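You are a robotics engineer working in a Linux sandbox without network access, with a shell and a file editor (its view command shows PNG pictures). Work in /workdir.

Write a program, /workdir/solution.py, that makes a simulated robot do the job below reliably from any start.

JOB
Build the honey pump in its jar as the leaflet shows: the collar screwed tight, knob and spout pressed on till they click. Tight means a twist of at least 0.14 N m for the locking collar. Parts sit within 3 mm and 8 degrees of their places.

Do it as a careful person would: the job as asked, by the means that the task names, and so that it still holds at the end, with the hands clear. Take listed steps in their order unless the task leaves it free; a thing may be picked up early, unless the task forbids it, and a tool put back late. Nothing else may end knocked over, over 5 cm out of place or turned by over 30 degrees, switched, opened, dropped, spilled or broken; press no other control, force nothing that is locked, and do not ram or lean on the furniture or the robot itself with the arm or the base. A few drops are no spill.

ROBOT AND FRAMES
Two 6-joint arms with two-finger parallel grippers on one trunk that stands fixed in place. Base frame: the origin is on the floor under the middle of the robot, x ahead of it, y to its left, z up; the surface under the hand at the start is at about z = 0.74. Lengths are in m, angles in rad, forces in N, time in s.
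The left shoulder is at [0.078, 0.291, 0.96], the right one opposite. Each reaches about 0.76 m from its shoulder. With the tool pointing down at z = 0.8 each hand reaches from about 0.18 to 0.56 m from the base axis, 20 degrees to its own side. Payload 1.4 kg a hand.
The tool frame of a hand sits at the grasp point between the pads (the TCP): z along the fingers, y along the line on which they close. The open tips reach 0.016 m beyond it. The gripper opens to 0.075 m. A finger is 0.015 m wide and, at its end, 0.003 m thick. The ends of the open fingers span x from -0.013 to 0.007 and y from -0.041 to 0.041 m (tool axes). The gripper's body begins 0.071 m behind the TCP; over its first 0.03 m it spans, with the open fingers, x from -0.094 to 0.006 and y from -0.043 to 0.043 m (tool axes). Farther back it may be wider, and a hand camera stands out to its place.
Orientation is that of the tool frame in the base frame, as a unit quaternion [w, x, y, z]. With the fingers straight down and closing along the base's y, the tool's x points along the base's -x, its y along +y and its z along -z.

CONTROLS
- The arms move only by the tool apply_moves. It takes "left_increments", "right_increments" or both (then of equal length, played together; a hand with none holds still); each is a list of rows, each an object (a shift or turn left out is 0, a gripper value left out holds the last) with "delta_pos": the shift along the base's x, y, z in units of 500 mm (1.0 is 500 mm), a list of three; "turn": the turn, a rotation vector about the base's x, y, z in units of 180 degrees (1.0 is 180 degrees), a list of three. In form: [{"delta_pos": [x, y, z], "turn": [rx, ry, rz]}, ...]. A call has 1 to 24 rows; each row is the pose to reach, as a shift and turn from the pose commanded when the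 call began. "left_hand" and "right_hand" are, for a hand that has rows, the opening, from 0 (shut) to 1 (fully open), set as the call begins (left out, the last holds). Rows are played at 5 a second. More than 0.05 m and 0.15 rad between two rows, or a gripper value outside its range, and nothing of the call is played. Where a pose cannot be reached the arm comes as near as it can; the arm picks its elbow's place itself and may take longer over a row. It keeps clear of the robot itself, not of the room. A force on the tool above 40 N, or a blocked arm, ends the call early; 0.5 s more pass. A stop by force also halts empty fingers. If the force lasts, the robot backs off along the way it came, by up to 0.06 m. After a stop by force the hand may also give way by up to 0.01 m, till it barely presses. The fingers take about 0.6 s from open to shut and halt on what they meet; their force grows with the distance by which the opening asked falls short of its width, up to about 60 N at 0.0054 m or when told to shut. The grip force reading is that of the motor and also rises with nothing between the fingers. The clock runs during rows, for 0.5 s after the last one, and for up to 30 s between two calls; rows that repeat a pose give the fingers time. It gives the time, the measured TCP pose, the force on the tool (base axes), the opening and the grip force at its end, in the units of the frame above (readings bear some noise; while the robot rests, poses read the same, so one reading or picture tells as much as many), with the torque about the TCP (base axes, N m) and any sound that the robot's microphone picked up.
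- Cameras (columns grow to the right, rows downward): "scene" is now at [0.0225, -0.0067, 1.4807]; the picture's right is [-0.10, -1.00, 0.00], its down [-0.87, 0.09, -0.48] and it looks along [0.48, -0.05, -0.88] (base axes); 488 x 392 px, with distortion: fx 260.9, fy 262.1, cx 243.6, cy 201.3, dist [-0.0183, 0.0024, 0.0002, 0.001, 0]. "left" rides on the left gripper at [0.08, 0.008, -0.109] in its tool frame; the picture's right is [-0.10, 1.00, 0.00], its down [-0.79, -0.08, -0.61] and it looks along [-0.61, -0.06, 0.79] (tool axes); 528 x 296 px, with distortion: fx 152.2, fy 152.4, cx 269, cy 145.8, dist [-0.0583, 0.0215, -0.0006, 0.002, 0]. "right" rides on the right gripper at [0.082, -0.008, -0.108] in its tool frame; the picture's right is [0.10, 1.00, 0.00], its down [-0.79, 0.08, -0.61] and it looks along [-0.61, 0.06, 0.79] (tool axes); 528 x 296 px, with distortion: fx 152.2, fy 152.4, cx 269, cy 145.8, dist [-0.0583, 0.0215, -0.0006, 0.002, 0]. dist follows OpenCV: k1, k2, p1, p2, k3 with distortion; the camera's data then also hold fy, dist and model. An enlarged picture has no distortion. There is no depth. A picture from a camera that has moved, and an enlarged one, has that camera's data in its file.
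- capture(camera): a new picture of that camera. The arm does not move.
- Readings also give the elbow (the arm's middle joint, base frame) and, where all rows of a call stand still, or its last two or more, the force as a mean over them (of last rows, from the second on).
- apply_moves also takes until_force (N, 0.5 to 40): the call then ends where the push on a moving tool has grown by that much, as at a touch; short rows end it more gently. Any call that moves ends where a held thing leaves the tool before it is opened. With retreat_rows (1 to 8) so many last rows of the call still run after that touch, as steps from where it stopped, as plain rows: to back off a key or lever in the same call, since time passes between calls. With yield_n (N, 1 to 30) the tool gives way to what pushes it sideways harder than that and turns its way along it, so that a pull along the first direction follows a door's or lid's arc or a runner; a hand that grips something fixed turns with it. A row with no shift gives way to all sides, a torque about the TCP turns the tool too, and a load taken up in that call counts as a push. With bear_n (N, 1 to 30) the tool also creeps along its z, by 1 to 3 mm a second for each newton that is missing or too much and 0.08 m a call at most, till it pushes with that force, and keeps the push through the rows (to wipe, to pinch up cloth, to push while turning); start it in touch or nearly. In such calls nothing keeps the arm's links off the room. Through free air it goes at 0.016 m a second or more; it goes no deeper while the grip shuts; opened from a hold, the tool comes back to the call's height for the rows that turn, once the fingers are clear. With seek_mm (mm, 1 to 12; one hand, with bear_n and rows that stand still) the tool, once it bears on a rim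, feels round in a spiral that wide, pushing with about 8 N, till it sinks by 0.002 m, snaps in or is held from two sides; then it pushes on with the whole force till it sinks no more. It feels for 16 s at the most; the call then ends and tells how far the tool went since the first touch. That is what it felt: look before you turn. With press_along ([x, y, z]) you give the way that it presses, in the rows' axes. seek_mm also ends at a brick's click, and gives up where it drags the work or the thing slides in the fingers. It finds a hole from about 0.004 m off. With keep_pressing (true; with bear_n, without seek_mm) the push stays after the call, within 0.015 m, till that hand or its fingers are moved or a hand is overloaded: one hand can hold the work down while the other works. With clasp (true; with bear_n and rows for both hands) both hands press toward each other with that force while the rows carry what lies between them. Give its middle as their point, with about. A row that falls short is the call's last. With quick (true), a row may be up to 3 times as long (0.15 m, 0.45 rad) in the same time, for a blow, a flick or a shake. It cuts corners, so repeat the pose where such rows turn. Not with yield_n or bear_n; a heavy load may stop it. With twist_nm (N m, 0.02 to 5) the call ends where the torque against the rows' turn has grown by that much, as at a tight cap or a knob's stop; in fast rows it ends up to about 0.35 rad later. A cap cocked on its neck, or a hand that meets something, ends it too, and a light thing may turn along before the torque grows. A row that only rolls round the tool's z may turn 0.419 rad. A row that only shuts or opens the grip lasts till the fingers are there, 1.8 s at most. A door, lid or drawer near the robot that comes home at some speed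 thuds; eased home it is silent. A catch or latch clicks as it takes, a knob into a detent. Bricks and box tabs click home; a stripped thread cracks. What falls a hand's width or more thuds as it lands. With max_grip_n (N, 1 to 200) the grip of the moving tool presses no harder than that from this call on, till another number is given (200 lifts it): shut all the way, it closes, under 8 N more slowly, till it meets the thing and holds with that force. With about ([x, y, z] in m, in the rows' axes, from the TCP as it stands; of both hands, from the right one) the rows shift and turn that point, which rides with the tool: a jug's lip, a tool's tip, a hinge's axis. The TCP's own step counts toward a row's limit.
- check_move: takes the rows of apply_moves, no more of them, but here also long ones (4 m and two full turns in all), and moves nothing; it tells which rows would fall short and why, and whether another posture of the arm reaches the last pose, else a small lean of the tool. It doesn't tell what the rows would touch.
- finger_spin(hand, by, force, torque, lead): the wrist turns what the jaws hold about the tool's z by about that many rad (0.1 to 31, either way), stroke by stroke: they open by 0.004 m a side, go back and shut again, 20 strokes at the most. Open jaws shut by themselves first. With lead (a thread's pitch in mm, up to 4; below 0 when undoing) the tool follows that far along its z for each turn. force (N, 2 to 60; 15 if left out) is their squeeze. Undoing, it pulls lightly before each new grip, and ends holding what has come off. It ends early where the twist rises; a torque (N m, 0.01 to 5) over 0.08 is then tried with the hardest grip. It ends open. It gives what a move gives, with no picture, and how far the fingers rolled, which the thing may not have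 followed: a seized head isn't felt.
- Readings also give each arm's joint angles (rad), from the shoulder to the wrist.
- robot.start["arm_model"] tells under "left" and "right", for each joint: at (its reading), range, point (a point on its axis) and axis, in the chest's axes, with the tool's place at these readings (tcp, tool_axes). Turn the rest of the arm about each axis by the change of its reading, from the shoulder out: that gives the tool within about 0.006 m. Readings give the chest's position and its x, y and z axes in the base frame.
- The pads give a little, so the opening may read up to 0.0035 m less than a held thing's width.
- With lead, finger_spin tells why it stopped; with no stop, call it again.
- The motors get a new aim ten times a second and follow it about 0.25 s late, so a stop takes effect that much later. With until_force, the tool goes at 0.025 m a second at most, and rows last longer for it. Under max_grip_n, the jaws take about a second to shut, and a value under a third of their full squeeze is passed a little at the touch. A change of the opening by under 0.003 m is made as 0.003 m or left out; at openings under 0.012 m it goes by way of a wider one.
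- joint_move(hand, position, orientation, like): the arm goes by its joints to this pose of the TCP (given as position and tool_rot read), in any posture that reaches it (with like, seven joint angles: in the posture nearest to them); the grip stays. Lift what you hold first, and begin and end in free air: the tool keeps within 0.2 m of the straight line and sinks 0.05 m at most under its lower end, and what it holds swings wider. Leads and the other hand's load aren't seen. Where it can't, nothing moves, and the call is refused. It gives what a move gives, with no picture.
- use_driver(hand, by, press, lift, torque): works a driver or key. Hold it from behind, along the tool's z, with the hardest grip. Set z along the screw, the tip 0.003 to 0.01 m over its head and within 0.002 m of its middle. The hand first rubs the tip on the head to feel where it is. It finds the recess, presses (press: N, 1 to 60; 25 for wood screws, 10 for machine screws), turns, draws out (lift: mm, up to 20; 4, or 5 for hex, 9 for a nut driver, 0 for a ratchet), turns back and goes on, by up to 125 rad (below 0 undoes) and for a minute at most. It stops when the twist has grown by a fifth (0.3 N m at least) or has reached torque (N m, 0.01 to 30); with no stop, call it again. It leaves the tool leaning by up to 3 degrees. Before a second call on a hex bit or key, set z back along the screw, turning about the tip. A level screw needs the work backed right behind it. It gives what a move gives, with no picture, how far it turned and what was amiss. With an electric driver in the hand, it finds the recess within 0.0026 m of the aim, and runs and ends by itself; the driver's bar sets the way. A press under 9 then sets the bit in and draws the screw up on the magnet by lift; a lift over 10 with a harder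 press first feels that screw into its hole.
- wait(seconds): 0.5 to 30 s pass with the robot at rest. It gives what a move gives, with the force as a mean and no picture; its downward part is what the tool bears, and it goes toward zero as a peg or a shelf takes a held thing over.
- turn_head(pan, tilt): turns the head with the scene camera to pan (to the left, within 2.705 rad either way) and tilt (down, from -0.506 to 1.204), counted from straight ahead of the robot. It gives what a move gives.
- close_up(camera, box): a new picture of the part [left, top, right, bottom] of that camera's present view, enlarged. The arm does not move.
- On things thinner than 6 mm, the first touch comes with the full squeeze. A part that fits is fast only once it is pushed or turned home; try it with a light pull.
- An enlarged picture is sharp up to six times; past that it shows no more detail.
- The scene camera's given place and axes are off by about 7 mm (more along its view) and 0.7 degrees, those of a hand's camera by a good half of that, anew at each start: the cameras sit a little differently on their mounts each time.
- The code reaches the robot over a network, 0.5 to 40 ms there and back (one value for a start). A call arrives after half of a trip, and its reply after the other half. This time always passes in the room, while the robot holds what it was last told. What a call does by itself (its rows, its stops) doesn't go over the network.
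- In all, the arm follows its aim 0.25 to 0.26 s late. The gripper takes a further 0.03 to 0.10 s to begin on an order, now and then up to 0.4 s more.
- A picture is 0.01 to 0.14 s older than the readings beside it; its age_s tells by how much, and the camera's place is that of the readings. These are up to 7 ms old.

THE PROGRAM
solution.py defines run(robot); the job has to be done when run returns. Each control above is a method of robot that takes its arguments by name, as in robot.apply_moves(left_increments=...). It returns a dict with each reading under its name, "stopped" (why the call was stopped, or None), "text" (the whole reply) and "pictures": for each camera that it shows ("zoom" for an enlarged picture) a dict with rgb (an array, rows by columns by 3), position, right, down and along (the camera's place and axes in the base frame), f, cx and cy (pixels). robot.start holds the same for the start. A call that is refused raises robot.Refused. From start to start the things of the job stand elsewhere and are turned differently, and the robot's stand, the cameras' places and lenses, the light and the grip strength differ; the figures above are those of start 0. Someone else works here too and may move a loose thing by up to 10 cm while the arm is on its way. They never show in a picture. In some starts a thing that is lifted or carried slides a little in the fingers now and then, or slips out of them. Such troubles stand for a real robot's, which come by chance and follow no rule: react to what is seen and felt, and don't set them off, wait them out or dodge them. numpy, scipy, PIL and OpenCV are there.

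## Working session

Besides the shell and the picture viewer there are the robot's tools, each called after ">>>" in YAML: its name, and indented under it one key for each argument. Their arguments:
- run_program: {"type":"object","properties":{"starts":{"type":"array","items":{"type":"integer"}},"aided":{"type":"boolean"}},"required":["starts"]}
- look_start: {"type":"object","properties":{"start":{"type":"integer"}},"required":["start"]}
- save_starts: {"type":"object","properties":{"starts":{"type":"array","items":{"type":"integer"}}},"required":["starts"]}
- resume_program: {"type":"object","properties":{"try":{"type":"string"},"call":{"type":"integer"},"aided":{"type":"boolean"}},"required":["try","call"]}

Start 0 reads:
time_s: 0.0
left_position: [0.2969, 0.1509, 1.0204]
left_tool_rot: [0.003, 0.003, 1.0, -0.01]
left_wrist_force: [-0.4, -0.2, 0.0]
left_ft_torque: [-0.04, 0.02, 0.01]
left_width: 0.075
left_grasp_force: 0.0
left_joint angles: [0.482, 0.175, 0.0, 1.473, 1.48, 1.557, 0.476]
left_elbow: [0.1189, 0.269, 1.22]
right_position: [0.2598, -0.0842, 1.0256]
right_tool_rot: [0.003, -0.001, 1.0, 0.009]
right_wrist_force: [1.1, 0.0, 0.1]
right_ft_torque: [0.04, -0.01, 0.01]
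right_width: 0.075
right_grasp_force: 0.0
right_joint angles: [0.721, 0.206, 0.0, 1.414, 1.504, 1.562, 0.717]
right_elbow: [0.116, -0.251, 1.218]
chest position: [-0.0001, -0.0003, 0.96]
chest axes: [[1.0, -0.0002, 0.0], [0.0002, 1.0, 0.0], [0.0, 0.0, 1.0]]
head pan, tilt: [-0.096, 1.072]
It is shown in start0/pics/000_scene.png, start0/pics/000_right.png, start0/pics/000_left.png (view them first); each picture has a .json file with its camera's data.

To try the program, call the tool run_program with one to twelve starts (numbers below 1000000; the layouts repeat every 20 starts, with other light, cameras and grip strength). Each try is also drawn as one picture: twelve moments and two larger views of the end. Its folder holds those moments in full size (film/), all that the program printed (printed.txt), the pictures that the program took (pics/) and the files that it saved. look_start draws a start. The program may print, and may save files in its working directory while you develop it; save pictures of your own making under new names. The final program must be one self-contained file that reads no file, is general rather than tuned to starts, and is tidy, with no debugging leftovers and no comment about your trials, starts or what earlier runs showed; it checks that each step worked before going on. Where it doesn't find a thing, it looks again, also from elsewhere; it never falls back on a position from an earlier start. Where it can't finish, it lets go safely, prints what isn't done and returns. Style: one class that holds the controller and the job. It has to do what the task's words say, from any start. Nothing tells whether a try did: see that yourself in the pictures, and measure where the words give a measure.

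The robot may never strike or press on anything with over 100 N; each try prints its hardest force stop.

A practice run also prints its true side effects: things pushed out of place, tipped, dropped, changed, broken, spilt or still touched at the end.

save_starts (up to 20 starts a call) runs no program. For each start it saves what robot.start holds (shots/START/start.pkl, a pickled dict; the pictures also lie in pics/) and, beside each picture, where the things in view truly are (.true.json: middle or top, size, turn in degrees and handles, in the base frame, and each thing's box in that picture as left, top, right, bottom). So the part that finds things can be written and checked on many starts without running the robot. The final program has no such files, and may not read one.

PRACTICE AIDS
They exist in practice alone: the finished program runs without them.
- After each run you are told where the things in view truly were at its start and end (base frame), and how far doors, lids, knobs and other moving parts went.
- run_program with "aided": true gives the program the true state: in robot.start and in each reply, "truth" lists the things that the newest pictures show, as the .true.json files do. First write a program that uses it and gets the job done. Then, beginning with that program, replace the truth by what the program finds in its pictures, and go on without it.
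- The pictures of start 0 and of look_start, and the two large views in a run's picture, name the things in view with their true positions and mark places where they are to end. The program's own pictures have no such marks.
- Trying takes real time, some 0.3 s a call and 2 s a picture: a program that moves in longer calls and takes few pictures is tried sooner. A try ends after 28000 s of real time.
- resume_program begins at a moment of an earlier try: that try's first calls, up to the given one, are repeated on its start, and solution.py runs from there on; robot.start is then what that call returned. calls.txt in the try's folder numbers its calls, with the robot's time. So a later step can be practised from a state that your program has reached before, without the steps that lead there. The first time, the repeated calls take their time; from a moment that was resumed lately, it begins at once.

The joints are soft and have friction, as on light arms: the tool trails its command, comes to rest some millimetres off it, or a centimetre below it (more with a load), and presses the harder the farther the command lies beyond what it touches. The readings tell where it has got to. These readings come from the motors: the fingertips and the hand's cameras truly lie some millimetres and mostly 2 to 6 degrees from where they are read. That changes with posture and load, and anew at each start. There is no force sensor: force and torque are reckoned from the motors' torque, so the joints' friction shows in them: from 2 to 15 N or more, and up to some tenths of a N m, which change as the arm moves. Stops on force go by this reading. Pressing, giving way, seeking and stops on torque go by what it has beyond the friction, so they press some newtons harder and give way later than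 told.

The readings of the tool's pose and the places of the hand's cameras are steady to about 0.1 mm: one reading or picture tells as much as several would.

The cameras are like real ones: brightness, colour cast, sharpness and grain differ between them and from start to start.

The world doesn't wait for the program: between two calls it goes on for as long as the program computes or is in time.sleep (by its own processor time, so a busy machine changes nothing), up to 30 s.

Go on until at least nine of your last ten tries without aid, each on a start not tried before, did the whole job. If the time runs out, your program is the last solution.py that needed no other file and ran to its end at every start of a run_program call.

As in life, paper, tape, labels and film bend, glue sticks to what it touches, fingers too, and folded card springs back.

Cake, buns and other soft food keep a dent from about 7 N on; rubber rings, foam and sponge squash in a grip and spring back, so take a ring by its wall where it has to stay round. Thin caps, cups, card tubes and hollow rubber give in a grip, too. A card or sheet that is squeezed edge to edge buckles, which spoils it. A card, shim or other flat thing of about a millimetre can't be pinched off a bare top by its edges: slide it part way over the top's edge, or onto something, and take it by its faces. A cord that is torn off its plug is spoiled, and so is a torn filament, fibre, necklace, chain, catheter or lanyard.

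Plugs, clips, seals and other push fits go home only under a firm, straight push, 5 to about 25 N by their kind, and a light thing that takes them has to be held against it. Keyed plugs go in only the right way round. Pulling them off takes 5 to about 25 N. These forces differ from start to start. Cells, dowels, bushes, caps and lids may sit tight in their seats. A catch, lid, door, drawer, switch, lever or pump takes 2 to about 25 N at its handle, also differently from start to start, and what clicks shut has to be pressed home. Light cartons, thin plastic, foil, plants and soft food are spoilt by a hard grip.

```bash
cd /workdir; ls -laR . | head -50; cat start0/pics/*.json; nproc; free -g
```

```text
.:
total 16
drwxr-xr-x  4 agent agent 4096 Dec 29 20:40 .
drwxr-xr-x 22 root  root  4096 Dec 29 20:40 ..
drwxr-xr-x  2 agent agent 4096 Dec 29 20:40 pics
drwxr-xr-x  3 agent agent 4096 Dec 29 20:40 start0

./pics:
total 8
drwxr-xr-x 2 agent agent 4096 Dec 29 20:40 .
drwxr-xr-x 4 agent agent 4096 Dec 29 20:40 ..

./start0:
total 12
drwxr-xr-x 3 agent agent 4096 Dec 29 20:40 .
drwxr-xr-x 4 agent agent 4096 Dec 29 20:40 ..
drwxr-xr-x 2 agent agent 4096 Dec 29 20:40 pics

./start0/pics:
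total 832
drwxr-xr-x 2 agent agent   4096 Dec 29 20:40 .
drwxr-xr-x 3 agent agent   4096 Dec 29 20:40 ..
-rw-r--r-- 1 agent agent    277 Jan  1  1970 000_left.json
-rw-r--r-- 1 agent agent 218095 Jan  1  1970 000_left.png
-rw-r--r-- 1 agent agent    276 Jan  1  1970 000_right.json
-rw-r--r-- 1 agent agent 282667 Jan  1  1970 000_right.png
-rw-r--r-- 1 agent agent    276 Jan  1  1970 000_scene.json
-rw-r--r-- 1 agent agent 322158 Jan  1  1970 000_scene.png
{"position": [0.2166, 0.1624, 1.1296], "right": [0.1013, 0.9947, -0.0183], "down": [0.7844, -0.0684, 0.6166], "along": [0.612, -0.0769, -0.7871], "f": 152.2, "cx": 269.0, "cy": 145.8, "fy": 152.4, "dist": [-0.0583, 0.0215, -0.0006, 0.002, 0], "model": "radial", "age_s": 0.016}{"position": [0.177, -0.0941, 1.1321], "right": [-0.1016, 0.9947, 0.0169], "down": [0.7836, 0.0695, 0.6174], "along": [0.6129, 0.0759, -0.7865], "f": 152.2, "cx": 269.0, "cy": 145.8, "fy": 152.4, "dist": [-0.0583, 0.0215, -0.0006, 0.002, 0], "model": "radial", "age_s": 0.036}{"position": [0.0225, -0.0067, 1.4807], "right": [-0.0969, -0.9953, 0.0], "down": [-0.8742, 0.0851, -0.478], "along": [0.4757, -0.0463, -0.8784], "f": 260.9, "cx": 243.6, "cy": 201.3, "fy": 262.1, "dist": [-0.0183, 0.0024, 0.0002, 0.001, 0], "model": "radial", "age_s": 0.027}2
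               total        used        free      shared  buff/cache   available
Mem:               3           0           3           0           0           3
Swap:              0           0           0
```

View /workdir/start0/pics/000_scene.png

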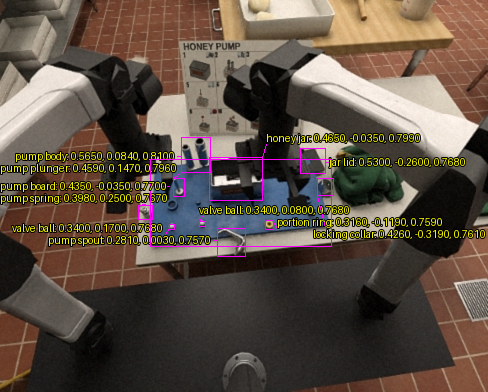

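View /workdir/start0/pics/000_right.png

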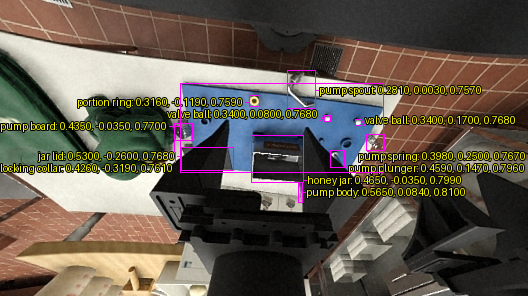

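View /workdir/start0/pics/000_left.png

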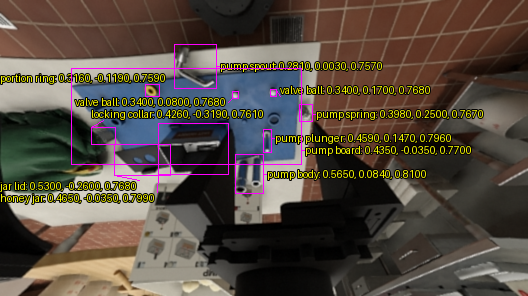

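>>> save_starts:
  starts: [0,1,2,3,4,5,6,7,8,9,10,11,12,13,14,15,16,17,18,19]

```text
shots/0: start.pkl, pics/000_scene.true.json, pics/000_right.true.json, pics/000_left.true.json
shots/1: start.pkl, pics/000_scene.true.json, pics/000_right.true.json, pics/000_left.true.json
shots/2: start.pkl, pics/000_scene.true.json, pics/000_right.true.json, pics/000_left.true.json
shots/3: start.pkl, pics/000_scene.true.json, pics/000_right.true.json, pics/000_left.true.json
shots/4: start.pkl, pics/000_scene.true.json, pics/000_right.true.json, pics/000_left.true.json
shots/5: start.pkl, pics/000_scene.true.json, pics/000_right.true.json, pics/000_left.true.json
shots/6: start.pkl, pics/000_scene.true.json, pics/000_right.true.json, pics/000_left.true.json
shots/7: start.pkl, pics/000_scene.true.json, pics/000_right.true.json, pics/000_left.true.json
shots/8: start.pkl, pics/000_scene.true.json, pics/000_right.true.json, pics/000_left.true.json
shots/9: start.pkl, pics/000_scene.true.json, pics/000_right.true.json, pics/000_left.true.json
shots/10: start.pkl, pics/000_scene.true.json, pics/000_right.true.json, pics/000_left.true.json
shots/11: start.pkl, pics/000_scene.true.json, pics/000_right.true.json, pics/000_left.true.json
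shots/12: start.pkl, pics/000_scene.true.json, pics/000_right.true.json, pics/000_left.true.json
shots/13: start.pkl, pics/000_scene.true.json, pics/000_right.true.json, pics/000_left.true.json
shots/14: start.pkl, pics/000_scene.true.json, pics/000_right.true.json, pics/000_left.true.json
shots/15: start.pkl, pics/000_scene.true.json, pics/000_right.true.json, pics/000_left.true.json
shots/16: start.pkl, pics/000_scene.true.json, pics/000_right.true.json, pics/000_left.true.json
shots/17: start.pkl, pics/000_scene.true.json, pics/000_right.true.json, pics/000_left.true.json
shots/18: start.pkl, pics/000_scene.true.json, pics/000_right.true.json, pics/000_left.true.json
shots/19: start.pkl, pics/000_scene.true.json, pics/000_right.true.json, pics/000_left.true.json
```

>>> look_start:
  start: 1

```text
time_s: 0.0
left_position: [0.2674, 0.4535, 0.993]
left_tool_rot: [-0.004, -0.002, 1.0, 0.006]
left_wrist_force: [0.3, -1.1, -0.2]
left_ft_torque: [-0.01, 0.0, 0.0]
left_width: 0.0751
left_grasp_force: 0.1
left_joint angles: [-0.539, 0.087, 0.0, 1.686, 1.37, 1.587, -0.538]
left_elbow: [0.097, 0.3219, 1.2229]
right_position: [0.3028, -0.1384, 0.9964]
right_tool_rot: [0.001, -0.001, 1.0, 0.007]
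right_wrist_force: [-0.4, 0.1, 0.0]
right_ft_torque: [-0.03, 0.0, 0.0]
right_width: 0.0751
right_grasp_force: 0.1
right_joint angles: [0.508, 0.213, 0.0, 1.524, 1.396, 1.559, 0.506]
right_elbow: [0.1258, -0.2631, 1.218]
chest position: [0.0002, -0.0, 0.96]
chest axes: [[1.0, -0.0002, 0.0], [0.0002, 1.0, 0.0], [0.0, 0.0, 1.0]]
head pan, tilt: [-0.093, 1.004]
pictures: runs/002_start1/pics/000_scene.png, runs/002_start1/pics/000_right.png, runs/002_start1/pics/000_left.png
```

```bash
cd /workdir; ls -R shots/0 runs; cat shots/0/pics/000_scene.true.json; python3 -c "
import pickle
d=pickle.load(open('shots/0/start.pkl','rb'))
for k,v in d.items():
    if k=='pictures':
        for c,p in v.items(): print(c,{a:(b if a!='rgb' else b.shape) for a,b in p.items()})
    else: print(k,':',v)
"; python3 -c "import cv2,scipy,numpy,PIL;print(cv2.__version__,scipy.__version__,numpy.__version__,PIL.__version__)"; pip list 2>/dev/null; python3 --version
```

```text
runs:
002_start1

runs/002_start1:
pics

runs/002_start1/pics:
000_left.json
000_left.png
000_right.json
000_right.png
000_scene.json
000_scene.png

shots/0:
pics
start.pkl

shots/0/pics:
000_left.json
000_left.png
000_left.true.json
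000_right.json
000_right.png
000_right.true.json
000_scene.json
000_scene.png
000_scene.true.json
{"time_s": 0.0, "things": [{"name": "pump body", "centre": [0.565, 0.084, 0.81], "size": [0.082, 0.038, 0.112], "yaw": 104.0, "tilt": 0, "foot_top_z": [0.754, 0.866], "box": [181, 137, 210, 172]}, {"name": "valve ball", "centre": [0.34, 0.17, 0.768], "size": [0.016, 0.016, 0.016], "yaw": -90.0, "tilt": 0, "foot_top_z": [0.76, 0.776], "box": [169, 224, 174, 229]}, {"name": "valve ball", "centre": [0.34, 0.08, 0.768], "size": [0.016, 0.016, 0.016], "yaw": -90.0, "tilt": 0, "foot_top_z": [0.76, 0.776], "box": [199, 221, 205, 226]}, {"name": "pump spring", "centre": [0.398, 0.25, 0.767], "size": [0.022, 0.021, 0.055], "yaw": -44.0, "tilt": 0, "foot_top_z": [0.74, 0.795], "box": [138, 205, 152, 219]}, {"name": "pump plunger", "centre": [0.459, 0.147, 0.796], "size": [0.023, 0.023, 0.085], "yaw": -19.0, "tilt": 0, "foot_top_z": [0.754, 0.839], "box": [173, 178, 184, 196]}, {"name": "jar lid", "centre": [0.53, -0.26, 0.768], "size": [0.15, 0.096, 0.028], "yaw": -83.0, "tilt": 0, "foot_top_z": [0.754, 0.782], "box": [300, 148, 325, 173]}, {"name": "portion ring", "centre": [0.316, -0.119, 0.759], "size": [0.024, 0.023, 0.011], "yaw": 73.0, "tilt": 0, "foot_top_z": [0.754, 0.765], "box": [265, 220, 273, 229]}, {"name": "locking collar", "centre": [0.426, -0.319, 0.761], "size": [0.043, 0.043, 0.026], "yaw": 44.0, "tilt": 27, "foot_top_z": [0.736, 0.787], "box": [317, 178, 333, 195]}, {"name": "pump spout", "centre": [0.281, 0.003, 0.757], "size": [0.025, 0.099, 0.06], "yaw": 167.0, "tilt": 81, "foot_top_z": [0.737, 0.777], "box": [217, 228, 245, 256]}, {"name": "honey jar", "centre": [0.465, -0.035, 0.799], "size": [0.15, 0.096, 0.09], "yaw": -90.0, "tilt": 0, "foot_top_z": [0.754, 0.844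], "box": [209, 157, 262, 200]}, {"name": "pump board", "centre": [0.435, -0.035, 0.77], "size": [0.54, 0.28, 0.06], "yaw": -90.0, "tilt": 0, "foot_top_z": [0.74, 0.8], "box": [150, 159, 331, 246]}]}stopped : None
text : time_s: 0.0
left_position: [0.2969, 0.1509, 1.0204]
left_tool_rot: [0.003, 0.003, 1.0, -0.01]
left_wrist_force: [-0.4, -0.2, 0.0]
left_ft_torque: [-0.04, 0.02, 0.01]
left_width: 0.075
left_grasp_force: 0.0
left_joint angles: [0.482, 0.175, 0.0, 1.473, 1.48, 1.557, 0.476]
left_elbow: [0.1189, 0.269, 1.22]
right_position: [0.2598, -0.0842, 1.0256]
right_tool_rot: [0.003, -0.001, 1.0, 0.009]
right_wrist_force: [1.1, 0.0, 0.1]
right_ft_torque: [0.04, -0.01, 0.01]
right_width: 0.075
right_grasp_force: 0.0
right_joint angles: [0.721, 0.206, 0.0, 1.414, 1.504, 1.562, 0.717]
right_elbow: [0.116, -0.251, 1.218]
chest position: [-0.0001, -0.0003, 0.96]
chest axes: [[1.0, -0.0002, 0.0], [0.0002, 1.0, 0.0], [0.0, 0.0, 1.0]]
head pan, tilt: [-0.096, 1.072]
time_s : 0.0
left_position : [0.2969, 0.1509, 1.0204]
left_tool_rot : [0.003, 0.003, 1.0, -0.01]
left_wrist_force : [-0.4, -0.2, 0.0]
left_ft_torque : [-0.04, 0.02, 0.01]
left_width : 0.075
left_grasp_force : 0.0
left_joint angles : [0.482, 0.175, 0.0, 1.473, 1.48, 1.557, 0.476]
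left_elbow : [0.1189, 0.269, 1.22]
right_position : [0.2598, -0.0842, 1.0256]
right_tool_rot : [0.003, -0.001, 1.0, 0.009]
right_wrist_force : [1.1, 0.0, 0.1]
right_ft_torque : [0.04, -0.01, 0.01]
right_width : 0.075
right_grasp_force : 0.0
right_joint angles : [0.721, 0.206, 0.0, 1.414, 1.504, 1.562, 0.717]
right_elbow : [0.116, -0.251, 1.218]
chest position : [-0.0001, -0.0003, 0.96]
chest axes : [[1.0, -0.0002, 0.0], [0.0002, 1.0, 0.0], [0.0, 0.0, 1.0]]
head pan, tilt : [-0.096, 1.072]
scene {'position': array([ 0.0225, -0.0067,  1.4807]), 'right': array([-0.0969, -0.9953,  0.    ]), 'down': array([-0.8742,  0.0851, -0.478 ]), 'along': array([ 0.4757, -0.0463, -0.8784]), 'f': 260.9, 'cx': 243.6, 'cy': 201.3, 'fy': 262.1, 'dist': array([-0.0183,  0.0024,  0.0002,  0.001 ,  0.    ]), 'model': 'radial', 'age_s': 0.027, 'rgb': (392, 488, 3)}
right {'position': array([ 0.177 , -0.0941,  1.1321]), 'right': array([-0.1016,  0.9947,  0.0169]), 'down': array([0.7836, 0.0695, 0.6174]), 'along': array([ 0.6129,  0.0759, -0.7865]), 'f': 152.2, 'cx': 269.0, 'cy': 145.8, 'fy': 152.4, 'dist': array([-0.0583,  0.0215, -0.0006,  0.002 ,  0.    ]), 'model': 'radial', 'age_s': 0.036, 'rgb': (296, 528, 3)}
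left {'position': array([0.2166, 0.1624, 1.1296]), 'right': array([ 0.1013,  0.9947, -0.0183]), 'down': array([ 0.7844, -0.0684,  0.6166]), 'along': array([ 0.612 , -0.0769, -0.7871]), 'f': 152.2, 'cx': 269.0, 'cy': 145.8, 'fy': 152.4, 'dist': array([-0.0583,  0.0215, -0.0006,  0.002 ,  0.    ]), 'model': 'radial', 'age_s': 0.016, 'rgb': (296, 528, 3)}
arm_model : {'left': {'at': [0.48119, 0.17488, 0.0, 1.47288, 1.48091, 1.55666, 0.47595], 'range': [[-2.58309, 3.01942], [-1.53589, 2.05949], [0.0, 0.0], [0.03491, 3.05433], [-1.53589, 1.53589], [0.03491, 3.10669], [-2.05949, 2.05949]], 'point': [[0.06, 0.3, -0.0409], [0.0777, 0.2907, 0.0], [0.0777, 0.2907, 0.0], [0.1184, 0.2695, 0.26], [0.3391, 0.1543, 0.301], [0.3749, 0.1356, 0.2275], [0.3401, 0.1532, 0.1917]], 'axis': [[0.0, 0.0, -1.0], [0.4628, 0.8865, 0.0], [0.0, 0.0, 0.0], [0.4628, 0.8865, 0.0], [0.4628, 0.8865, 0.0], [0.8864, -0.4628, 0.013], [-0.0049, 0.0186, 0.9998]], 'slides': [False, False, False, False, False, False, False], 'tcp': [0.2968, 0.151, 0.0605], 'tool_axes': [[-1.0, 0.0052, -0.005], [0.0053, 0.9998, -0.0186], [0.0049, -0.0186, -0.9998]]}, 'right': {'at': [0.71995, 0.20665, 0.0, 1.41407, 1.50465, 1.56155, 0.71733], 'range': [[-2.58309, 3.01942], [-1.53589, 2.05949], [0.0, 0.0], [0.03491, 3.05433], [-1.53589, 1.53589], [0.03491, 3.10669], [-2.05949, 2.05949]], 'point': [[0.06, -0.3, -0.0409], [0.075, -0.2868, 0.0], [0.075, -0.2868, 0.0], [0.1157, -0.2511, 0.2584], [0.302, -0.0877, 0.3061], [0.3326, -0.0609, 0.2327], [0.3031, -0.0863, 0.1968]], 'axis': [[0.0, 0.0, 1.0], [-0.6594, 0.7518, 0.0], [0.0, 0.0, 0.0], [-0.6594, 0.7518, 0.0], [-0.6594, 0.7518, 0.0], [-0.7517, -0.6593, -0.0163], [0.0062, 0.0177, -0.9998]], 'slides': [False, False, False, False, False, False, False], 'tcp': [0.2599, -0.0841, 0.0656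], 'tool_axes': [[-1.0, -0.0027, -0.0062], [-0.0028, 0.9998, 0.0177], [0.0062, 0.0177, -0.9998]]}}
4.12.0 1.16.1 2.3.5 12.3.0
Python 3.13.15
```

View /workdir/runs/002_start1/pics/000_scene.png

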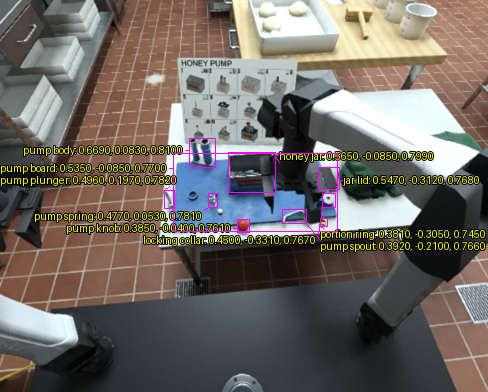

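```bash
cd /workdir; cat > tab.py <<'E'
import json,pickle,numpy as np
for s in range(20):
    T={}
    for c in ['scene','left','right']:
        for t in json.load(open(f'shots/{s}/pics/000_{c}.true.json'))['things']:
            T[(t['name'],tuple(t['centre']))]=t
    d=pickle.load(open(f'shots/{s}/start.pkl','rb'))
    print('---',s,d['left_position'],d['right_position'],d['head pan, tilt'])
    for k in sorted(T):
        t=T[k]; print('  %-15s'%t['name'],t['centre'],t['size'],t['yaw'],t['tilt'],t['foot_top_z'],{a:b for a,b in t.items() if a not in('name','centre','size','yaw','tilt','foot_top_z','box')} or '')
E
python3 tab.py
```

```text
--- 0 [0.2969, 0.1509, 1.0204] [0.2598, -0.0842, 1.0256] [-0.096, 1.072]
  honey jar       [0.465, -0.035, 0.799] [0.15, 0.096, 0.09] -90.0 0 [0.754, 0.844] 
  jar lid         [0.53, -0.26, 0.768] [0.15, 0.096, 0.028] -83.0 0 [0.754, 0.782] 
  locking collar  [0.426, -0.319, 0.761] [0.043, 0.043, 0.026] 44.0 27 [0.736, 0.787] 
  portion ring    [0.316, -0.119, 0.759] [0.024, 0.023, 0.011] 73.0 0 [0.754, 0.765] 
  pump board      [0.435, -0.035, 0.77] [0.54, 0.28, 0.06] -90.0 0 [0.74, 0.8] 
  pump body       [0.565, 0.084, 0.81] [0.082, 0.038, 0.112] 104.0 0 [0.754, 0.866] 
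  pump plunger    [0.459, 0.147, 0.796] [0.023, 0.023, 0.085] -19.0 0 [0.754, 0.839] 
  pump spout      [0.281, 0.003, 0.757] [0.025, 0.099, 0.06] 167.0 81 [0.737, 0.777] 
  pump spring     [0.398, 0.25, 0.767] [0.022, 0.021, 0.055] -44.0 0 [0.74, 0.795] 
  valve ball      [0.34, 0.08, 0.768] [0.016, 0.016, 0.016] -90.0 0 [0.76, 0.776] 
  valve ball      [0.34, 0.17, 0.768] [0.016, 0.016, 0.016] -90.0 0 [0.76, 0.776] 
--- 1 [0.2674, 0.4535, 0.993] [0.3028, -0.1384, 0.9964] [-0.093, 1.004]
  honey jar       [0.565, -0.085, 0.799] [0.15, 0.096, 0.09] -90.0 0 [0.754, 0.844] 
  jar lid         [0.547, -0.312, 0.768] [0.15, 0.096, 0.028] 93.0 0 [0.754, 0.782] 
  locking collar  [0.45, -0.331, 0.767] [0.043, 0.043, 0.026] -20.0 0 [0.754, 0.78] 
  portion ring    [0.381, -0.305, 0.745] [0.024, 0.023, 0.011] 59.0 0 [0.74, 0.751] 
  pump board      [0.535, -0.085, 0.77] [0.54, 0.28, 0.06] -90.0 0 [0.74, 0.8] 
  pump body       [0.669, 0.083, 0.81] [0.082, 0.038, 0.112] 71.0 0 [0.754, 0.866] 
  pump knob       [0.385, -0.04, 0.761] [0.038, 0.038, 0.024] -153.0 41 [0.736, 0.786] 
  pump plunger    [0.496, 0.197, 0.782] [0.023, 0.023, 0.085] 69.0 0 [0.74, 0.825] 
  pump spout      [0.392, -0.21, 0.766] [0.025, 0.099, 0.06] 19.0 105 [0.746, 0.786] 
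  pump spring     [0.477, 0.053, 0.781] [0.022, 0.021, 0.055] 20.0 0 [0.754, 0.809] 
  valve ball      [0.44, 0.03, 0.768] [0.016, 0.016, 0.016] -90.0 0 [0.76, 0.776] 
  valve ball      [0.44, 0.12, 0.768] [0.016, 0.016, 0.016] -90.0 0 [0.76, 0.776] Traceback (most recent call last):
  File "/workdir/tab.py", line 8, in <module>
    print('---',s,d['left_position'],d['right_position'],d['head pan, tilt'])
                                                         ~^^^^^^^^^^^^^^^^^^
KeyError: 'head pan, tilt'
```

```bash
cd /workdir; sed -i "s/d\['head pan, tilt'\]/d.get('head pan, tilt')/" tab.py; python3 tab.py | tail -n +26; python3 -c "
import pickle
d=pickle.load(open('shots/2/start.pkl','rb')); print(d['text']); print(d.keys())"
```

```text
--- 2 [0.3198, 0.2352, 0.996] [0.2631, -0.0696, 0.997] None
  honey jar       [0.565, 0.015, 0.799] [0.15, 0.096, 0.09] -90.0 0 [0.754, 0.844] 
  jar lid         [0.639, -0.198, 0.768] [0.15, 0.096, 0.028] -26.0 0 [0.754, 0.782] 
  locking collar  [0.705, -0.007, 0.753] [0.043, 0.043, 0.026] -107.0 0 [0.74, 0.766] 
  portion ring    [0.524, -0.216, 0.759] [0.024, 0.023, 0.011] -84.0 0 [0.754, 0.765] 
  pump board      [0.535, 0.015, 0.77] [0.54, 0.28, 0.06] -90.0 0 [0.74, 0.8] 
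  pump body       [0.559, 0.221, 0.81] [0.082, 0.038, 0.112] -114.0 0 [0.754, 0.866] 
  pump knob       [0.385, 0.033, 0.761] [0.038, 0.038, 0.024] -26.0 39 [0.736, 0.785] 
  pump plunger    [0.403, 0.265, 0.796] [0.023, 0.023, 0.085] -58.0 0 [0.754, 0.839] 
  pump spout      [0.471, 0.006, 0.766] [0.025, 0.099, 0.06] 18.0 105 [0.746, 0.786] 
  pump spring     [0.705, 0.209, 0.751] [0.022, 0.021, 0.055] -91.0 90 [0.735, 0.766] 
  valve ball      [0.44, 0.13, 0.768] [0.016, 0.016, 0.016] -90.0 0 [0.76, 0.776] 
  valve ball      [0.44, 0.22, 0.768] [0.016, 0.016, 0.016] -90.0 0 [0.76, 0.776] 
--- 3 [0.2766, 0.4443, 0.9962] [0.2856, -0.1719, 0.9963] [-0.311, 1.07]
time_s: 0.0
left_position: [0.3198, 0.2352, 0.996]
left_tool_rot: [0.005, 0.001, 1.0, 0.004]
left_wrist_force: [0.2, -0.6, -0.7]
left_ft_torque: [0.03, 0.0, 0.02]
left_width: 0.075
left_grasp_force: 0.1
left_joint angles: [0.216, 0.14, 0.0, 1.611, 1.382, 1.583, 0.215]
left_elbow: [0.115, 0.2881, 1.221]
right_position: [0.2631, -0.0696, 0.997]
right_tool_rot: [0.0, -0.001, 1.0, 0.009]
right_wrist_force: [-0.1, -0.7, -0.1]
right_ft_torque: [0.02, 0.01, -0.01]
right_width: 0.075
right_grasp_force: 0.0
right_joint angles: [0.744, 0.244, 0.0, 1.484, 1.401, 1.559, 0.742]
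right_elbow: [0.122, -0.2429, 1.2159]
chest position: [0.0, -0.0001, 0.9599]
chest axes: [[1.0, -0.0002, 0.0], [0.0002, 1.0, 0.0], [0.0, 0.0, 1.0]]
dict_keys(['stopped', 'text', 'time_s', 'left_position', 'left_tool_rot', 'left_wrist_force', 'left_ft_torque', 'left_width', 'left_grasp_force', 'left_joint angles', 'left_elbow', 'right_position', 'right_tool_rot', 'right_wrist_force', 'right_ft_torque', 'right_width', 'right_grasp_force', 'right_joint angles', 'right_elbow', 'chest position', 'chest axes', 'pictures', 'arm_model'])Traceback (most recent call last):
  File "/workdir/tab.py", line 10, in <module>
    t=T[k]; print('  %-15s'%t['name'],t['centre'],t['size'],t['yaw'],t['tilt'],t['foot_top_z'],{a:b for a,b in t.items() if a not in('name','centre','size','yaw','tilt','foot_top_z','box')} or '')
                                                  ~^^^^^^^^
KeyError: 'size'
```

```bash
cd /workdir; cat > tab.py <<'E'
import json,pickle,numpy as np
for s in range(3,20):
    T={}
    for c in ['scene','left','right']:
        for t in json.load(open(f'shots/{s}/pics/000_{c}.true.json'))['things']:
            T[(t['name'],tuple(t.get('centre',[0])))]=t
    d=pickle.load(open(f'shots/{s}/start.pkl','rb'))
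    print('---',s,d['left_position'],d['right_position'],d.get('head pan, tilt'))
    for k in sorted(T):
        t=T[k]
        if t['name'] in('valve ball','pump board'): continue
        print('  %-8s'%t['name'].split()[-1],t.get('centre'),t.get('yaw'),t.get('tilt'),{a:b for a,b in t.items() if a not in('name','centre','size','yaw','tilt','foot_top_z','box')} or '')
E
python3 tab.py
```

```text
--- 3 [0.2766, 0.4443, 0.9962] [0.2856, -0.1719, 0.9963] [-0.311, 1.07]
  t-shirt  [0.4, -0.505, 0.784] None None {'corners': [[0.483, -0.602, 0.742], [0.492, -0.442, 0.786], [0.299, -0.44, 0.746], [0.312, -0.614, 0.749]], 'top_z': 0.882, 'own_corners': [[0.304, -0.523, 0.742], [0.415, -0.489, 0.741], [0.306, -0.603, 0.749], [0.324, -0.443, 0.741]], 'lies_open': 0.12, 'neck': [0.506, -0.535, 0.746]}
  jar      [0.415, -0.085, 0.799] -90.0 0 
  lid      [0.492, -0.3, 0.768] 6.0 0 
  collar   [0.228, -0.26, 0.761] -5.0 24 
  ring     [0.336, -0.082, 0.759] -25.0 0 
  body     [0.421, 0.097, 0.81] -10.0 0 
  knob     [0.367, -0.341, 0.766] 110.0 0 
  plunger  [0.451, 0.179, 0.796] -64.0 0 
  spout    [0.238, -0.356, 0.752] -119.0 105 
  spring   [0.538, 0.128, 0.767] -32.0 0 
--- 4 [0.2651, 0.0744, 0.9968] [0.3279, -0.2211, 0.9969] [-0.257, 1.005]
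  t-shirt  [0.5, -0.555, 0.784] None None {'corners': [[0.583, -0.652, 0.742], [0.592, -0.492, 0.786], [0.399, -0.49, 0.746], [0.412, -0.664, 0.749]], 'top_z': 0.882, 'own_corners': [[0.404, -0.573, 0.742], [0.515, -0.539, 0.741], [0.406, -0.653, 0.749], [0.424, -0.493, 0.741]], 'lies_open': 0.12, 'neck': [0.606, -0.585, 0.746]}
  jar      [0.515, -0.135, 0.799] -90.0 0 
  lid      [0.55, -0.31, 0.768] -90.0 0 
  collar   [0.641, -0.246, 0.761] 117.0 25 
  ring     [0.325, -0.159, 0.745] 28.0 0 
  body     [0.695, 0.123, 0.759] 128.0 90 
  knob     [0.371, -0.097, 0.766] 16.0 0 
  plunger  [0.55, -0.032, 0.796] -107.0 0 
  spout    [0.438, -0.345, 0.766] 122.0 105 
  spring   [0.427, 0.047, 0.781] -79.0 0 
--- 5 [0.2259, 0.5015, 0.9957] [0.2663, -0.0548, 0.9969] [-0.208, 0.96]
  jar      [0.565, 0.065, 0.799] -90.0 0 
  lid      [0.6, -0.11, 0.768] -90.0 0 
  collar   [0.386, -0.206, 0.76] -30.0 23 
  ring     [0.47, -0.222, 0.745] -41.0 0 
  body     [0.618, 0.223, 0.81] 170.0 0 
  knob     [0.407, 0.131, 0.766] -49.0 0 
  plunger  [0.467, 0.233, 0.796] -36.0 0 
  spout    [0.475, -0.106, 0.766] -57.0 105 
--- 6 [0.2634, 0.4591, 1.0237] [0.2993, -0.1463, 0.9965] [-0.428, 1.138]
  jar      [0.515, -0.085, 0.799] -90.0 0 
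  lid      [0.562, -0.31, 0.768] 48.0 0 
  ring     [0.423, -0.215, 0.759] 116.0 0 
  body     [0.613, 0.1, 0.81] 26.0 0 
  knob     [0.376, -0.022, 0.766] 75.0 0 
  plunger  [0.538, 0.154, 0.796] 150.0 0 
  spout    [0.341, -0.245, 0.76] -176.0 113 
  spring   [0.425, 0.157, 0.781] 116.0 0 
--- 7 [0.3118, 0.1167, 0.9967] [0.305, -0.1428, 1.0012] [-0.028, 1.058]
  t-shirt  [0.45, -0.455, 0.784] None None {'corners': [[0.533, -0.552, 0.742], [0.542, -0.392, 0.786], [0.349, -0.39, 0.746], [0.362, -0.564, 0.749]], 'top_z': 0.882, 'own_corners': [[0.354, -0.473, 0.742], [0.465, -0.439, 0.741], [0.356, -0.553, 0.749], [0.374, -0.393, 0.741]], 'lies_open': 0.12, 'neck': [0.556, -0.485, 0.746]}
  jar      [0.465, -0.035, 0.799] -90.0 0 
  lid      [0.538, -0.269, 0.768] 153.0 0 
  collar   [0.284, -0.111, 0.762] -45.0 32 
  ring     [0.313, -0.179, 0.759] -174.0 0 
  body     [0.549, 0.233, 0.81] 109.0 0 
  knob     [0.574, -0.073, 0.766] -167.0 0 
  plunger  [0.593, 0.062, 0.782] -167.0 0 
  spout    [0.291, -0.027, 0.757] 171.0 74 
  spring   [0.387, 0.071, 0.781] -114.0 0 
--- 8 [0.2573, 0.0774, 1.0207] [0.2975, -0.1507, 0.9959] [-0.321, 1.033]
  jar      [0.465, -0.135, 0.799] -90.0 0 
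  lid      [0.539, -0.349, 0.768] -137.0 0 
  collar   [0.262, -0.302, 0.762] 84.0 90 
  body     [0.477, 0.077, 0.81] 14.0 0 
  plunger  [0.409, 0.154, 0.782] 155.0 0 
  spout    [0.317, -0.387, 0.761] -50.0 91 
  spring   [0.314, 0.025, 0.781] -135.0 0 
--- 9 [0.2708, 0.0512, 0.9973] [0.3247, -0.2272, 0.9961] [-0.38, 1.004]
  jar      [0.515, -0.185, 0.799] -90.0 0 
  lid      [0.564, -0.38, 0.768] 127.0 0 
  collar   [0.356, -0.33, 0.767] -176.0 0 
  ring     [0.425, -0.136, 0.759] -97.0 0 
  body     [0.41, 0.084, 0.81] 174.0 0 
  knob     [0.645, -0.233, 0.752] 101.0 0 
  plunger  [0.431, -0.006, 0.796] 148.0 0 
  spout    [0.346, -0.449, 0.754] -147.0 112 
  spring   [0.62, -0.08, 0.781] -118.0 0 
--- 10 [0.2907, 0.4219, 0.9927] [0.2292, -0.4983, 0.9941] [-0.307, 1.045]
  t-shirt  [0.5, -0.555, 0.784] None None {'corners': [[0.583, -0.652, 0.742], [0.592, -0.492, 0.786], [0.399, -0.49, 0.746], [0.412, -0.664, 0.749]], 'top_z': 0.882, 'own_corners': [[0.404, -0.573, 0.742], [0.515, -0.539, 0.741], [0.406, -0.653, 0.749], [0.424, -0.493, 0.741]], 'lies_open': 0.12, 'neck': [0.606, -0.585, 0.746]}
  lid      [0.636, -0.23, 0.766] -88.0 14 
  collar   [0.328, -0.27, 0.761] -160.0 25 
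  ring     [0.48, -0.299, 0.759] -29.0 0 
  body     [0.523, 0.098, 0.81] 105.0 0 
  knob     [0.545, -0.263, 0.766] -163.0 0 
  plunger  [0.587, 0.013, 0.796] -60.0 0 
  spout    [0.396, -0.389, 0.766] 77.0 105 
  spring   [0.442, 0.123, 0.781] -158.0 0 
--- 11 [0.2598, 0.0816, 0.9968] [0.2898, -0.1644, 0.9962] [-0.356, 1.051]
  jar      [0.465, -0.135, 0.799] -90.0 0 
  lid      [0.5, -0.31, 0.768] -90.0 0 
  collar   [0.379, -0.417, 0.762] 108.0 31 
  ring     [0.276, -0.202, 0.745] 88.0 0 
  body     [0.544, 0.114, 0.81] -2.0 0 
  knob     [0.28, -0.134, 0.759] -152.0 29 
  plunger  [0.462, -0.002, 0.796] 91.0 0 
  spout    [0.391, -0.115, 0.766] -155.0 105 
  spring   [0.283, -0.029, 0.767] -85.0 0 
--- 12 [0.2722, 0.4537, 0.9945] [0.3143, -0.1191, 0.9971] [0.0, 1.061]
  t-shirt  [0.5, -0.455, 0.784] None None {'corners': [[0.583, -0.552, 0.742], [0.592, -0.392, 0.786], [0.399, -0.39, 0.746], [0.412, -0.564, 0.749]], 'top_z': 0.882, 'own_corners': [[0.404, -0.473, 0.742], [0.515, -0.439, 0.741], [0.406, -0.553, 0.749], [0.424, -0.393, 0.741]], 'lies_open': 0.12, 'neck': [0.606, -0.485, 0.746]}
  jar      [0.515, -0.035, 0.799] -90.0 0 
  lid      [0.585, -0.2, 0.768] 93.0 0 
  collar   [0.328, -0.127, 0.761] -162.0 25 
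  ring     [0.417, -0.325, 0.745] -124.0 0 
  body     [0.614, 0.206, 0.81] 62.0 0 
  knob     [0.497, -0.289, 0.766] -74.0 0 
  plunger  [0.487, 0.202, 0.796] 0.0 0 
  spout    [0.324, -0.257, 0.759] -151.0 111 
  spring   [0.53, 0.178, 0.781] -1.0 0 
--- 13 [0.271, 0.0278, 0.9992] [0.3148, -0.2391, 0.9962] [-0.171, 1.025]
  jar      [0.515, -0.185, 0.799] -90.0 0 
  lid      [0.585, -0.374, 0.768] 179.0 0 
  collar   [0.451, -0.338, 0.767] -125.0 0 
  ring     [0.483, -0.464, 0.752] -63.0 49 
  body     [0.696, 0.119, 0.759] 126.0 90 
  knob     [0.329, -0.128, 0.759] -45.0 27 
  plunger  [0.421, 0.057, 0.796] 142.0 0 
  spout    [0.328, -0.207, 0.754] -173.0 112 
  spring   [0.498, -0.05, 0.781] 58.0 0 
--- 14 [0.3011, 0.2542, 1.0328] [0.2917, -0.4134, 0.9933] [0.127, 0.822]
  t-shirt  [0.555, -0.694, 0.769] -89.0 0 
  t-shirt  [0.55, -0.355, 0.784] None None {'corners': [[0.633, -0.452, 0.742], [0.642, -0.292, 0.786], [0.449, -0.29, 0.746], [0.462, -0.464, 0.749]], 'top_z': 0.882, 'own_corners': [[0.454, -0.373, 0.742], [0.565, -0.339, 0.741], [0.456, -0.453, 0.749], [0.474, -0.293, 0.741]], 'lies_open': 0.12, 'neck': [0.656, -0.385, 0.746]}
  jar      [0.565, 0.065, 0.799] -90.0 0 
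  lid      [0.642, -0.11, 0.768] 166.0 0 
  collar   [0.514, -0.221, 0.761] -12.0 26 
  ring     [0.38, 0.155, 0.745] 117.0 0 
  body     [0.647, 0.329, 0.81] -139.0 0 
  knob     [0.438, -0.252, 0.752] 171.0 180 
  plunger  [0.573, 0.183, 0.796] 18.0 0 
  spout    [0.382, -0.058, 0.755] 180.0 70 
  spring   [0.414, 0.307, 0.781] -57.0 0 
--- 15 [0.3104, 0.2458, 0.9957] [0.2654, -0.0734, 0.9964] [0.162, 0.991]
  jar      [0.565, 0.015, 0.799] -90.0 0 
  lid      [0.658, -0.201, 0.768] -4.0 0 
  collar   [0.379, 0.016, 0.761] -47.0 26 
  ring     [0.386, 0.094, 0.752] -114.0 50 
  body     [0.619, 0.184, 0.81] -91.0 0 
  knob     [0.494, -0.145, 0.766] -116.0 0 
  plunger  [0.384, 0.3, 0.782] 86.0 0 
  spout    [0.435, -0.234, 0.765] -90.0 101 
  spring   [0.559, 0.273, 0.781] -29.0 0 
--- 16 [0.2897, 0.4188, 0.9945] [0.3121, -0.2413, 0.9962] [-0.346, 1.103]
  t-shirt  [0.5, -0.555, 0.784] None None {'corners': [[0.583, -0.652, 0.742], [0.592, -0.492, 0.786], [0.399, -0.49, 0.746], [0.412, -0.664, 0.749]], 'top_z': 0.882, 'own_corners': [[0.404, -0.573, 0.742], [0.515, -0.539, 0.741], [0.406, -0.653, 0.749], [0.424, -0.493, 0.741]], 'lies_open': 0.12, 'neck': [0.606, -0.585, 0.746]}
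  jar      [0.515, -0.135, 0.799] -90.0 0 
  lid      [0.555, -0.336, 0.768] 72.0 0 
  collar   [0.349, -0.172, 0.767] -13.0 0 
  ring     [0.391, -0.421, 0.751] 24.0 90 
  body     [0.613, 0.13, 0.81] 167.0 0 
  knob     [0.434, -0.249, 0.766] -118.0 0 
  plunger  [0.592, 0.069, 0.796] 7.0 0 
  spout    [0.35, -0.332, 0.758] 160.0 72 
  spring   [0.669, -0.027, 0.751] 100.0 90 
--- 17 [0.2981, 0.1494, 0.9969] [0.2963, -0.147, 0.9968] [-0.119, 0.965]
  jar      [0.615, -0.085, 0.799] -90.0 0 
  lid      [0.68, -0.29, 0.768] 137.0 0 
  ring     [0.502, -0.236, 0.759] 96.0 0 
  body     [0.635, 0.134, 0.81] -19.0 0 
  knob     [0.472, -0.036, 0.766] -31.0 0 
  plunger  [0.431, 0.158, 0.782] -89.0 0 
  spout    [0.41, -0.193, 0.75] 171.0 78 
  spring   [0.507, 0.088, 0.781] -6.0 0 
--- 18 [0.2581, 0.0896, 0.9965] [0.2382, -0.4909, 0.9938] [-0.04, 1.047]
  t-shirt  [0.5, -0.505, 0.784] None None {'corners': [[0.583, -0.602, 0.742], [0.592, -0.442, 0.786], [0.399, -0.44, 0.746], [0.412, -0.614, 0.749]], 'top_z': 0.882, 'own_corners': [[0.404, -0.523, 0.742], [0.515, -0.489, 0.741], [0.406, -0.603, 0.749], [0.424, -0.443, 0.741]], 'lies_open': 0.12, 'neck': [0.606, -0.535, 0.746]}
  jar      [0.515, -0.085, 0.799] -90.0 0 
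  lid      [0.55, -0.26, 0.768] -90.0 0 
  collar   [0.391, -0.191, 0.767] 175.0 0 
  ring     [0.446, -0.368, 0.745] -30.0 0 
  body     [0.649, 0.037, 0.805] -39.0 15 
  knob     [0.638, -0.233, 0.76] 26.0 31 
  plunger  [0.55, 0.165, 0.796] -133.0 0 
  spout    [0.419, -0.245, 0.766] -77.0 105 
  spring   [0.445, 0.018, 0.781] 131.0 0 
--- 19 [0.23, 0.4966, 0.9942] [0.2659, -0.0705, 0.9962] [-0.089, 1.075]
  t-shirt  [0.45, -0.405, 0.784] None None {'corners': [[0.533, -0.502, 0.742], [0.542, -0.342, 0.786], [0.349, -0.34, 0.746], [0.362, -0.514, 0.749]], 'top_z': 0.882, 'own_corners': [[0.354, -0.423, 0.742], [0.465, -0.389, 0.741], [0.356, -0.503, 0.749], [0.374, -0.343, 0.741]], 'lies_open': 0.12, 'neck': [0.556, -0.435, 0.746]}
  jar      [0.465, 0.015, 0.799] -90.0 0 
  lid      [0.573, -0.182, 0.768] 102.0 0 
  collar   [0.445, -0.174, 0.767] -63.0 0 
  ring     [0.266, 0.098, 0.745] 13.0 180 
  body     [0.485, 0.168, 0.81] -36.0 0 
  knob     [0.286, -0.254, 0.76] -73.0 38 
  plunger  [0.429, 0.28, 0.796] 175.0 0 
  spout    [0.319, 0.03, 0.757] 111.0 78 
  spring   [0.486, 0.272, 0.781] 169.0 0 
```

```bash
cd /workdir; cat > solution.py <<'E'
import numpy as np, cv2
def run(robot):
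    s=robot.start
    L=np.array([0.25,0.50,1.02])-np.array(s['left_position']); R=np.array([0.25,-0.5,1.02])-np.array(s['right_position'])
    n=12
    r=robot.apply_moves(left_increments=[{'delta_pos':list(L*(i+1)/n/0.5)} for i in range(n)],right_increments=[{'delta_pos':list(R*(i+1)/n/0.5)} for i in range(n)])
    print(r['text']); print(r.keys(), r['pictures'].keys())
    r=robot.capture(camera='scene'); print(r['text'])
    for box in [[170,50,305,160],[175,55,240,105],[235,55,300,105],[175,95,240,145],[235,95,300,145],[160,130,260,230],[220,140,290,200],[260,150,350,240],[165,175,245,245],[230,190,310,250]]:
        r=robot.close_up(camera='scene',box=box)
        p=r['pictures']['zoom']; print(r['text'],p['rgb'].shape,{k:v for k,v in p.items() if k!='rgb'})
E
```

```text
(no output)
```

>>> run_program:
  starts: [1]
  aided: true

```text
start 1: the program ran to its end; ended at 3 s after 12 calls; force stops 0; side effects: none; picture: runs/003_start1/film.png
truly, at the start (base frame, m): pump body middle [0.669, 0.083, 0.81], turned 71.0 degrees; valve ball middle [0.44, 0.12, 0.768], turned -90.0 degrees; valve ball middle [0.44, 0.03, 0.768], turned -90.0 degrees; pump spring middle [0.477, 0.053, 0.781], turned 20.0 degrees; pump plunger middle [0.496, 0.197, 0.782], turned 69.0 degrees; jar lid middle [0.547, -0.312, 0.768], turned 93.0 degrees; portion ring middle [0.381, -0.305, 0.745], turned 59.0 degrees; locking collar middle [0.45, -0.331, 0.767], turned -20.0 degrees; pump knob middle [0.385, -0.04, 0.761], turned -153.0 degrees; pump spout middle [0.392, -0.21, 0.766], turned 19.0 degrees; honey jar middle [0.565, -0.085, 0.799], turned -90.0 degrees; pump board middle [0.535, -0.085, 0.77], turned -90.0 degrees
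truly, at the end (base frame, m): pump body middle [0.669, 0.083, 0.81], turned 71.0 degrees; valve ball middle [0.44, 0.12, 0.768], turned -90.0 degrees; valve ball middle [0.44, 0.03, 0.768], turned -90.0 degrees; pump spring middle [0.477, 0.053, 0.781], turned 20.0 degrees; pump plunger middle [0.496, 0.197, 0.782], turned 69.0 degrees; jar lid middle [0.547, -0.312, 0.768], turned 93.0 degrees; portion ring middle [0.381, -0.305, 0.745], turned 59.0 degrees; locking collar middle [0.45, -0.331, 0.767], turned -20.0 degrees; pump knob middle [0.385, -0.04, 0.761], turned -153.0 degrees; pump spout middle [0.392, -0.21, 0.766], turned 19.0 degrees; green staff t-shirt middle [0.55, -0.505, 0.784], its own corners (two of the hem, then the upper outer ends) [[0.454, -0.523, 0.742], [0.565, -0.489, 0.741], [0.456, -0.603, 0.749], [0.474, -0.443, 0.741]], the middle of its top edge [0.656, -0.535, 0.746], 12% lying open
0.0775, -0.5378]), 'along': array([ 0.5355, -0.0495, -0.8431]), 'f': 1887.5, 'cx': 514.9, 'cy': 1098.5, 'age_s': 0.048}
7.46 times; it has an f, cx and cy of its own (392, 488, 3) {'position': array([ 0.0275, -0.0068,  1.4857]), 'right': array([-0.092 , -0.9958,  0.    ]), 'down': array([-0.8395,  0.0775, -0.5378]), 'along': array([ 0.5355, -0.0495, -0.8431]), 'f': 1894.9, 'cx': 64.8, 'cy': 1101.4, 'age_s': 0.032}
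7.46 times; it has an f, cx and cy of its own (392, 488, 3) {'position': array([ 0.0275, -0.0068,  1.4857]), 'right': array([-0.092 , -0.9958,  0.    ]), 'down': array([-0.8395,  0.0775, -0.5378]), 'along': array([ 0.5355, -0.0495, -0.8431]), 'f': 1894.9, 'cx': 515.0, 'cy': 802.0, 'age_s': 0.038}
7.48 times; it has an f, cx and cy of its own (392, 488, 3) {'position': array([ 0.0275, -0.0068,  1.4857]), 'right': array([-0.092 , -0.9958,  0.    ]), 'down': array([-0.8395,  0.0775, -0.5378]), 'along': array([ 0.5355, -0.0495, -0.8431]), 'f': 1899.7, 'cx': 65.0, 'cy': 802.9, 'age_s': 0.021}
3.92 times; it has an f, cx and cy of its own (392, 488, 3) {'position': array([ 0.0275, -0.0068,  1.4857]), 'right': array([-0.092 , -0.9958,  0.    ]), 'down': array([-0.8395,  0.0775, -0.5378]), 'along': array([ 0.5355, -0.0495, -0.8431]), 'f': 995.9, 'cx': 376.4, 'cy': 279.2, 'age_s': 0.028}
6.55 times; it has an f, cx and cy of its own (392, 488, 3) {'position': array([ 0.0275, -0.0068,  1.4857]), 'right': array([-0.0919, -0.9958,  0.    ]), 'down': array([-0.8395,  0.0775, -0.5378]), 'along': array([ 0.5355, -0.0494, -0.8431]), 'f': 1662.7, 'cx': 169.2, 'cy': 399.9, 'age_s': 0.045}
4.36 times; it has an f, cx and cy of its own (392, 488, 3) {'position': array([ 0.0275, -0.0068,  1.4857]), 'right': array([-0.0919, -0.9958,  0.    ]), 'down': array([-0.8395,  0.0775, -0.5378]), 'along': array([ 0.5355, -0.0494, -0.8431]), 'f': 1107.4, 'cx': -24.5, 'cy': 223.2, 'age_s': 0.051}
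5.61 times; it has an f, cx and cy of its own (392, 488, 3) {'position': array([ 0.0275, -0.0068,  1.4857]), 'right': array([-0.0919, -0.9958,  0.    ]), 'down': array([-0.8395,  0.0775, -0.5378]), 'along': array([ 0.5355, -0.0494, -0.8431]), 'f': 1423.4, 'cx': 460.9, 'cy': 147.2, 'age_s': 0.024}
6.09 times; it has an f, cx and cy of its own (392, 488, 3) {'position': array([ 0.0275, -0.0068,  1.4857]), 'right': array([-0.0919, -0.9958,  0.    ]), 'down': array([-0.8395,  0.0775, -0.5378]), 'along': array([ 0.5355, -0.0494, -0.8431]), 'f': 1547.1, 'cx': 82.8, 'cy': 82.3, 'age_s': 0.041}
```

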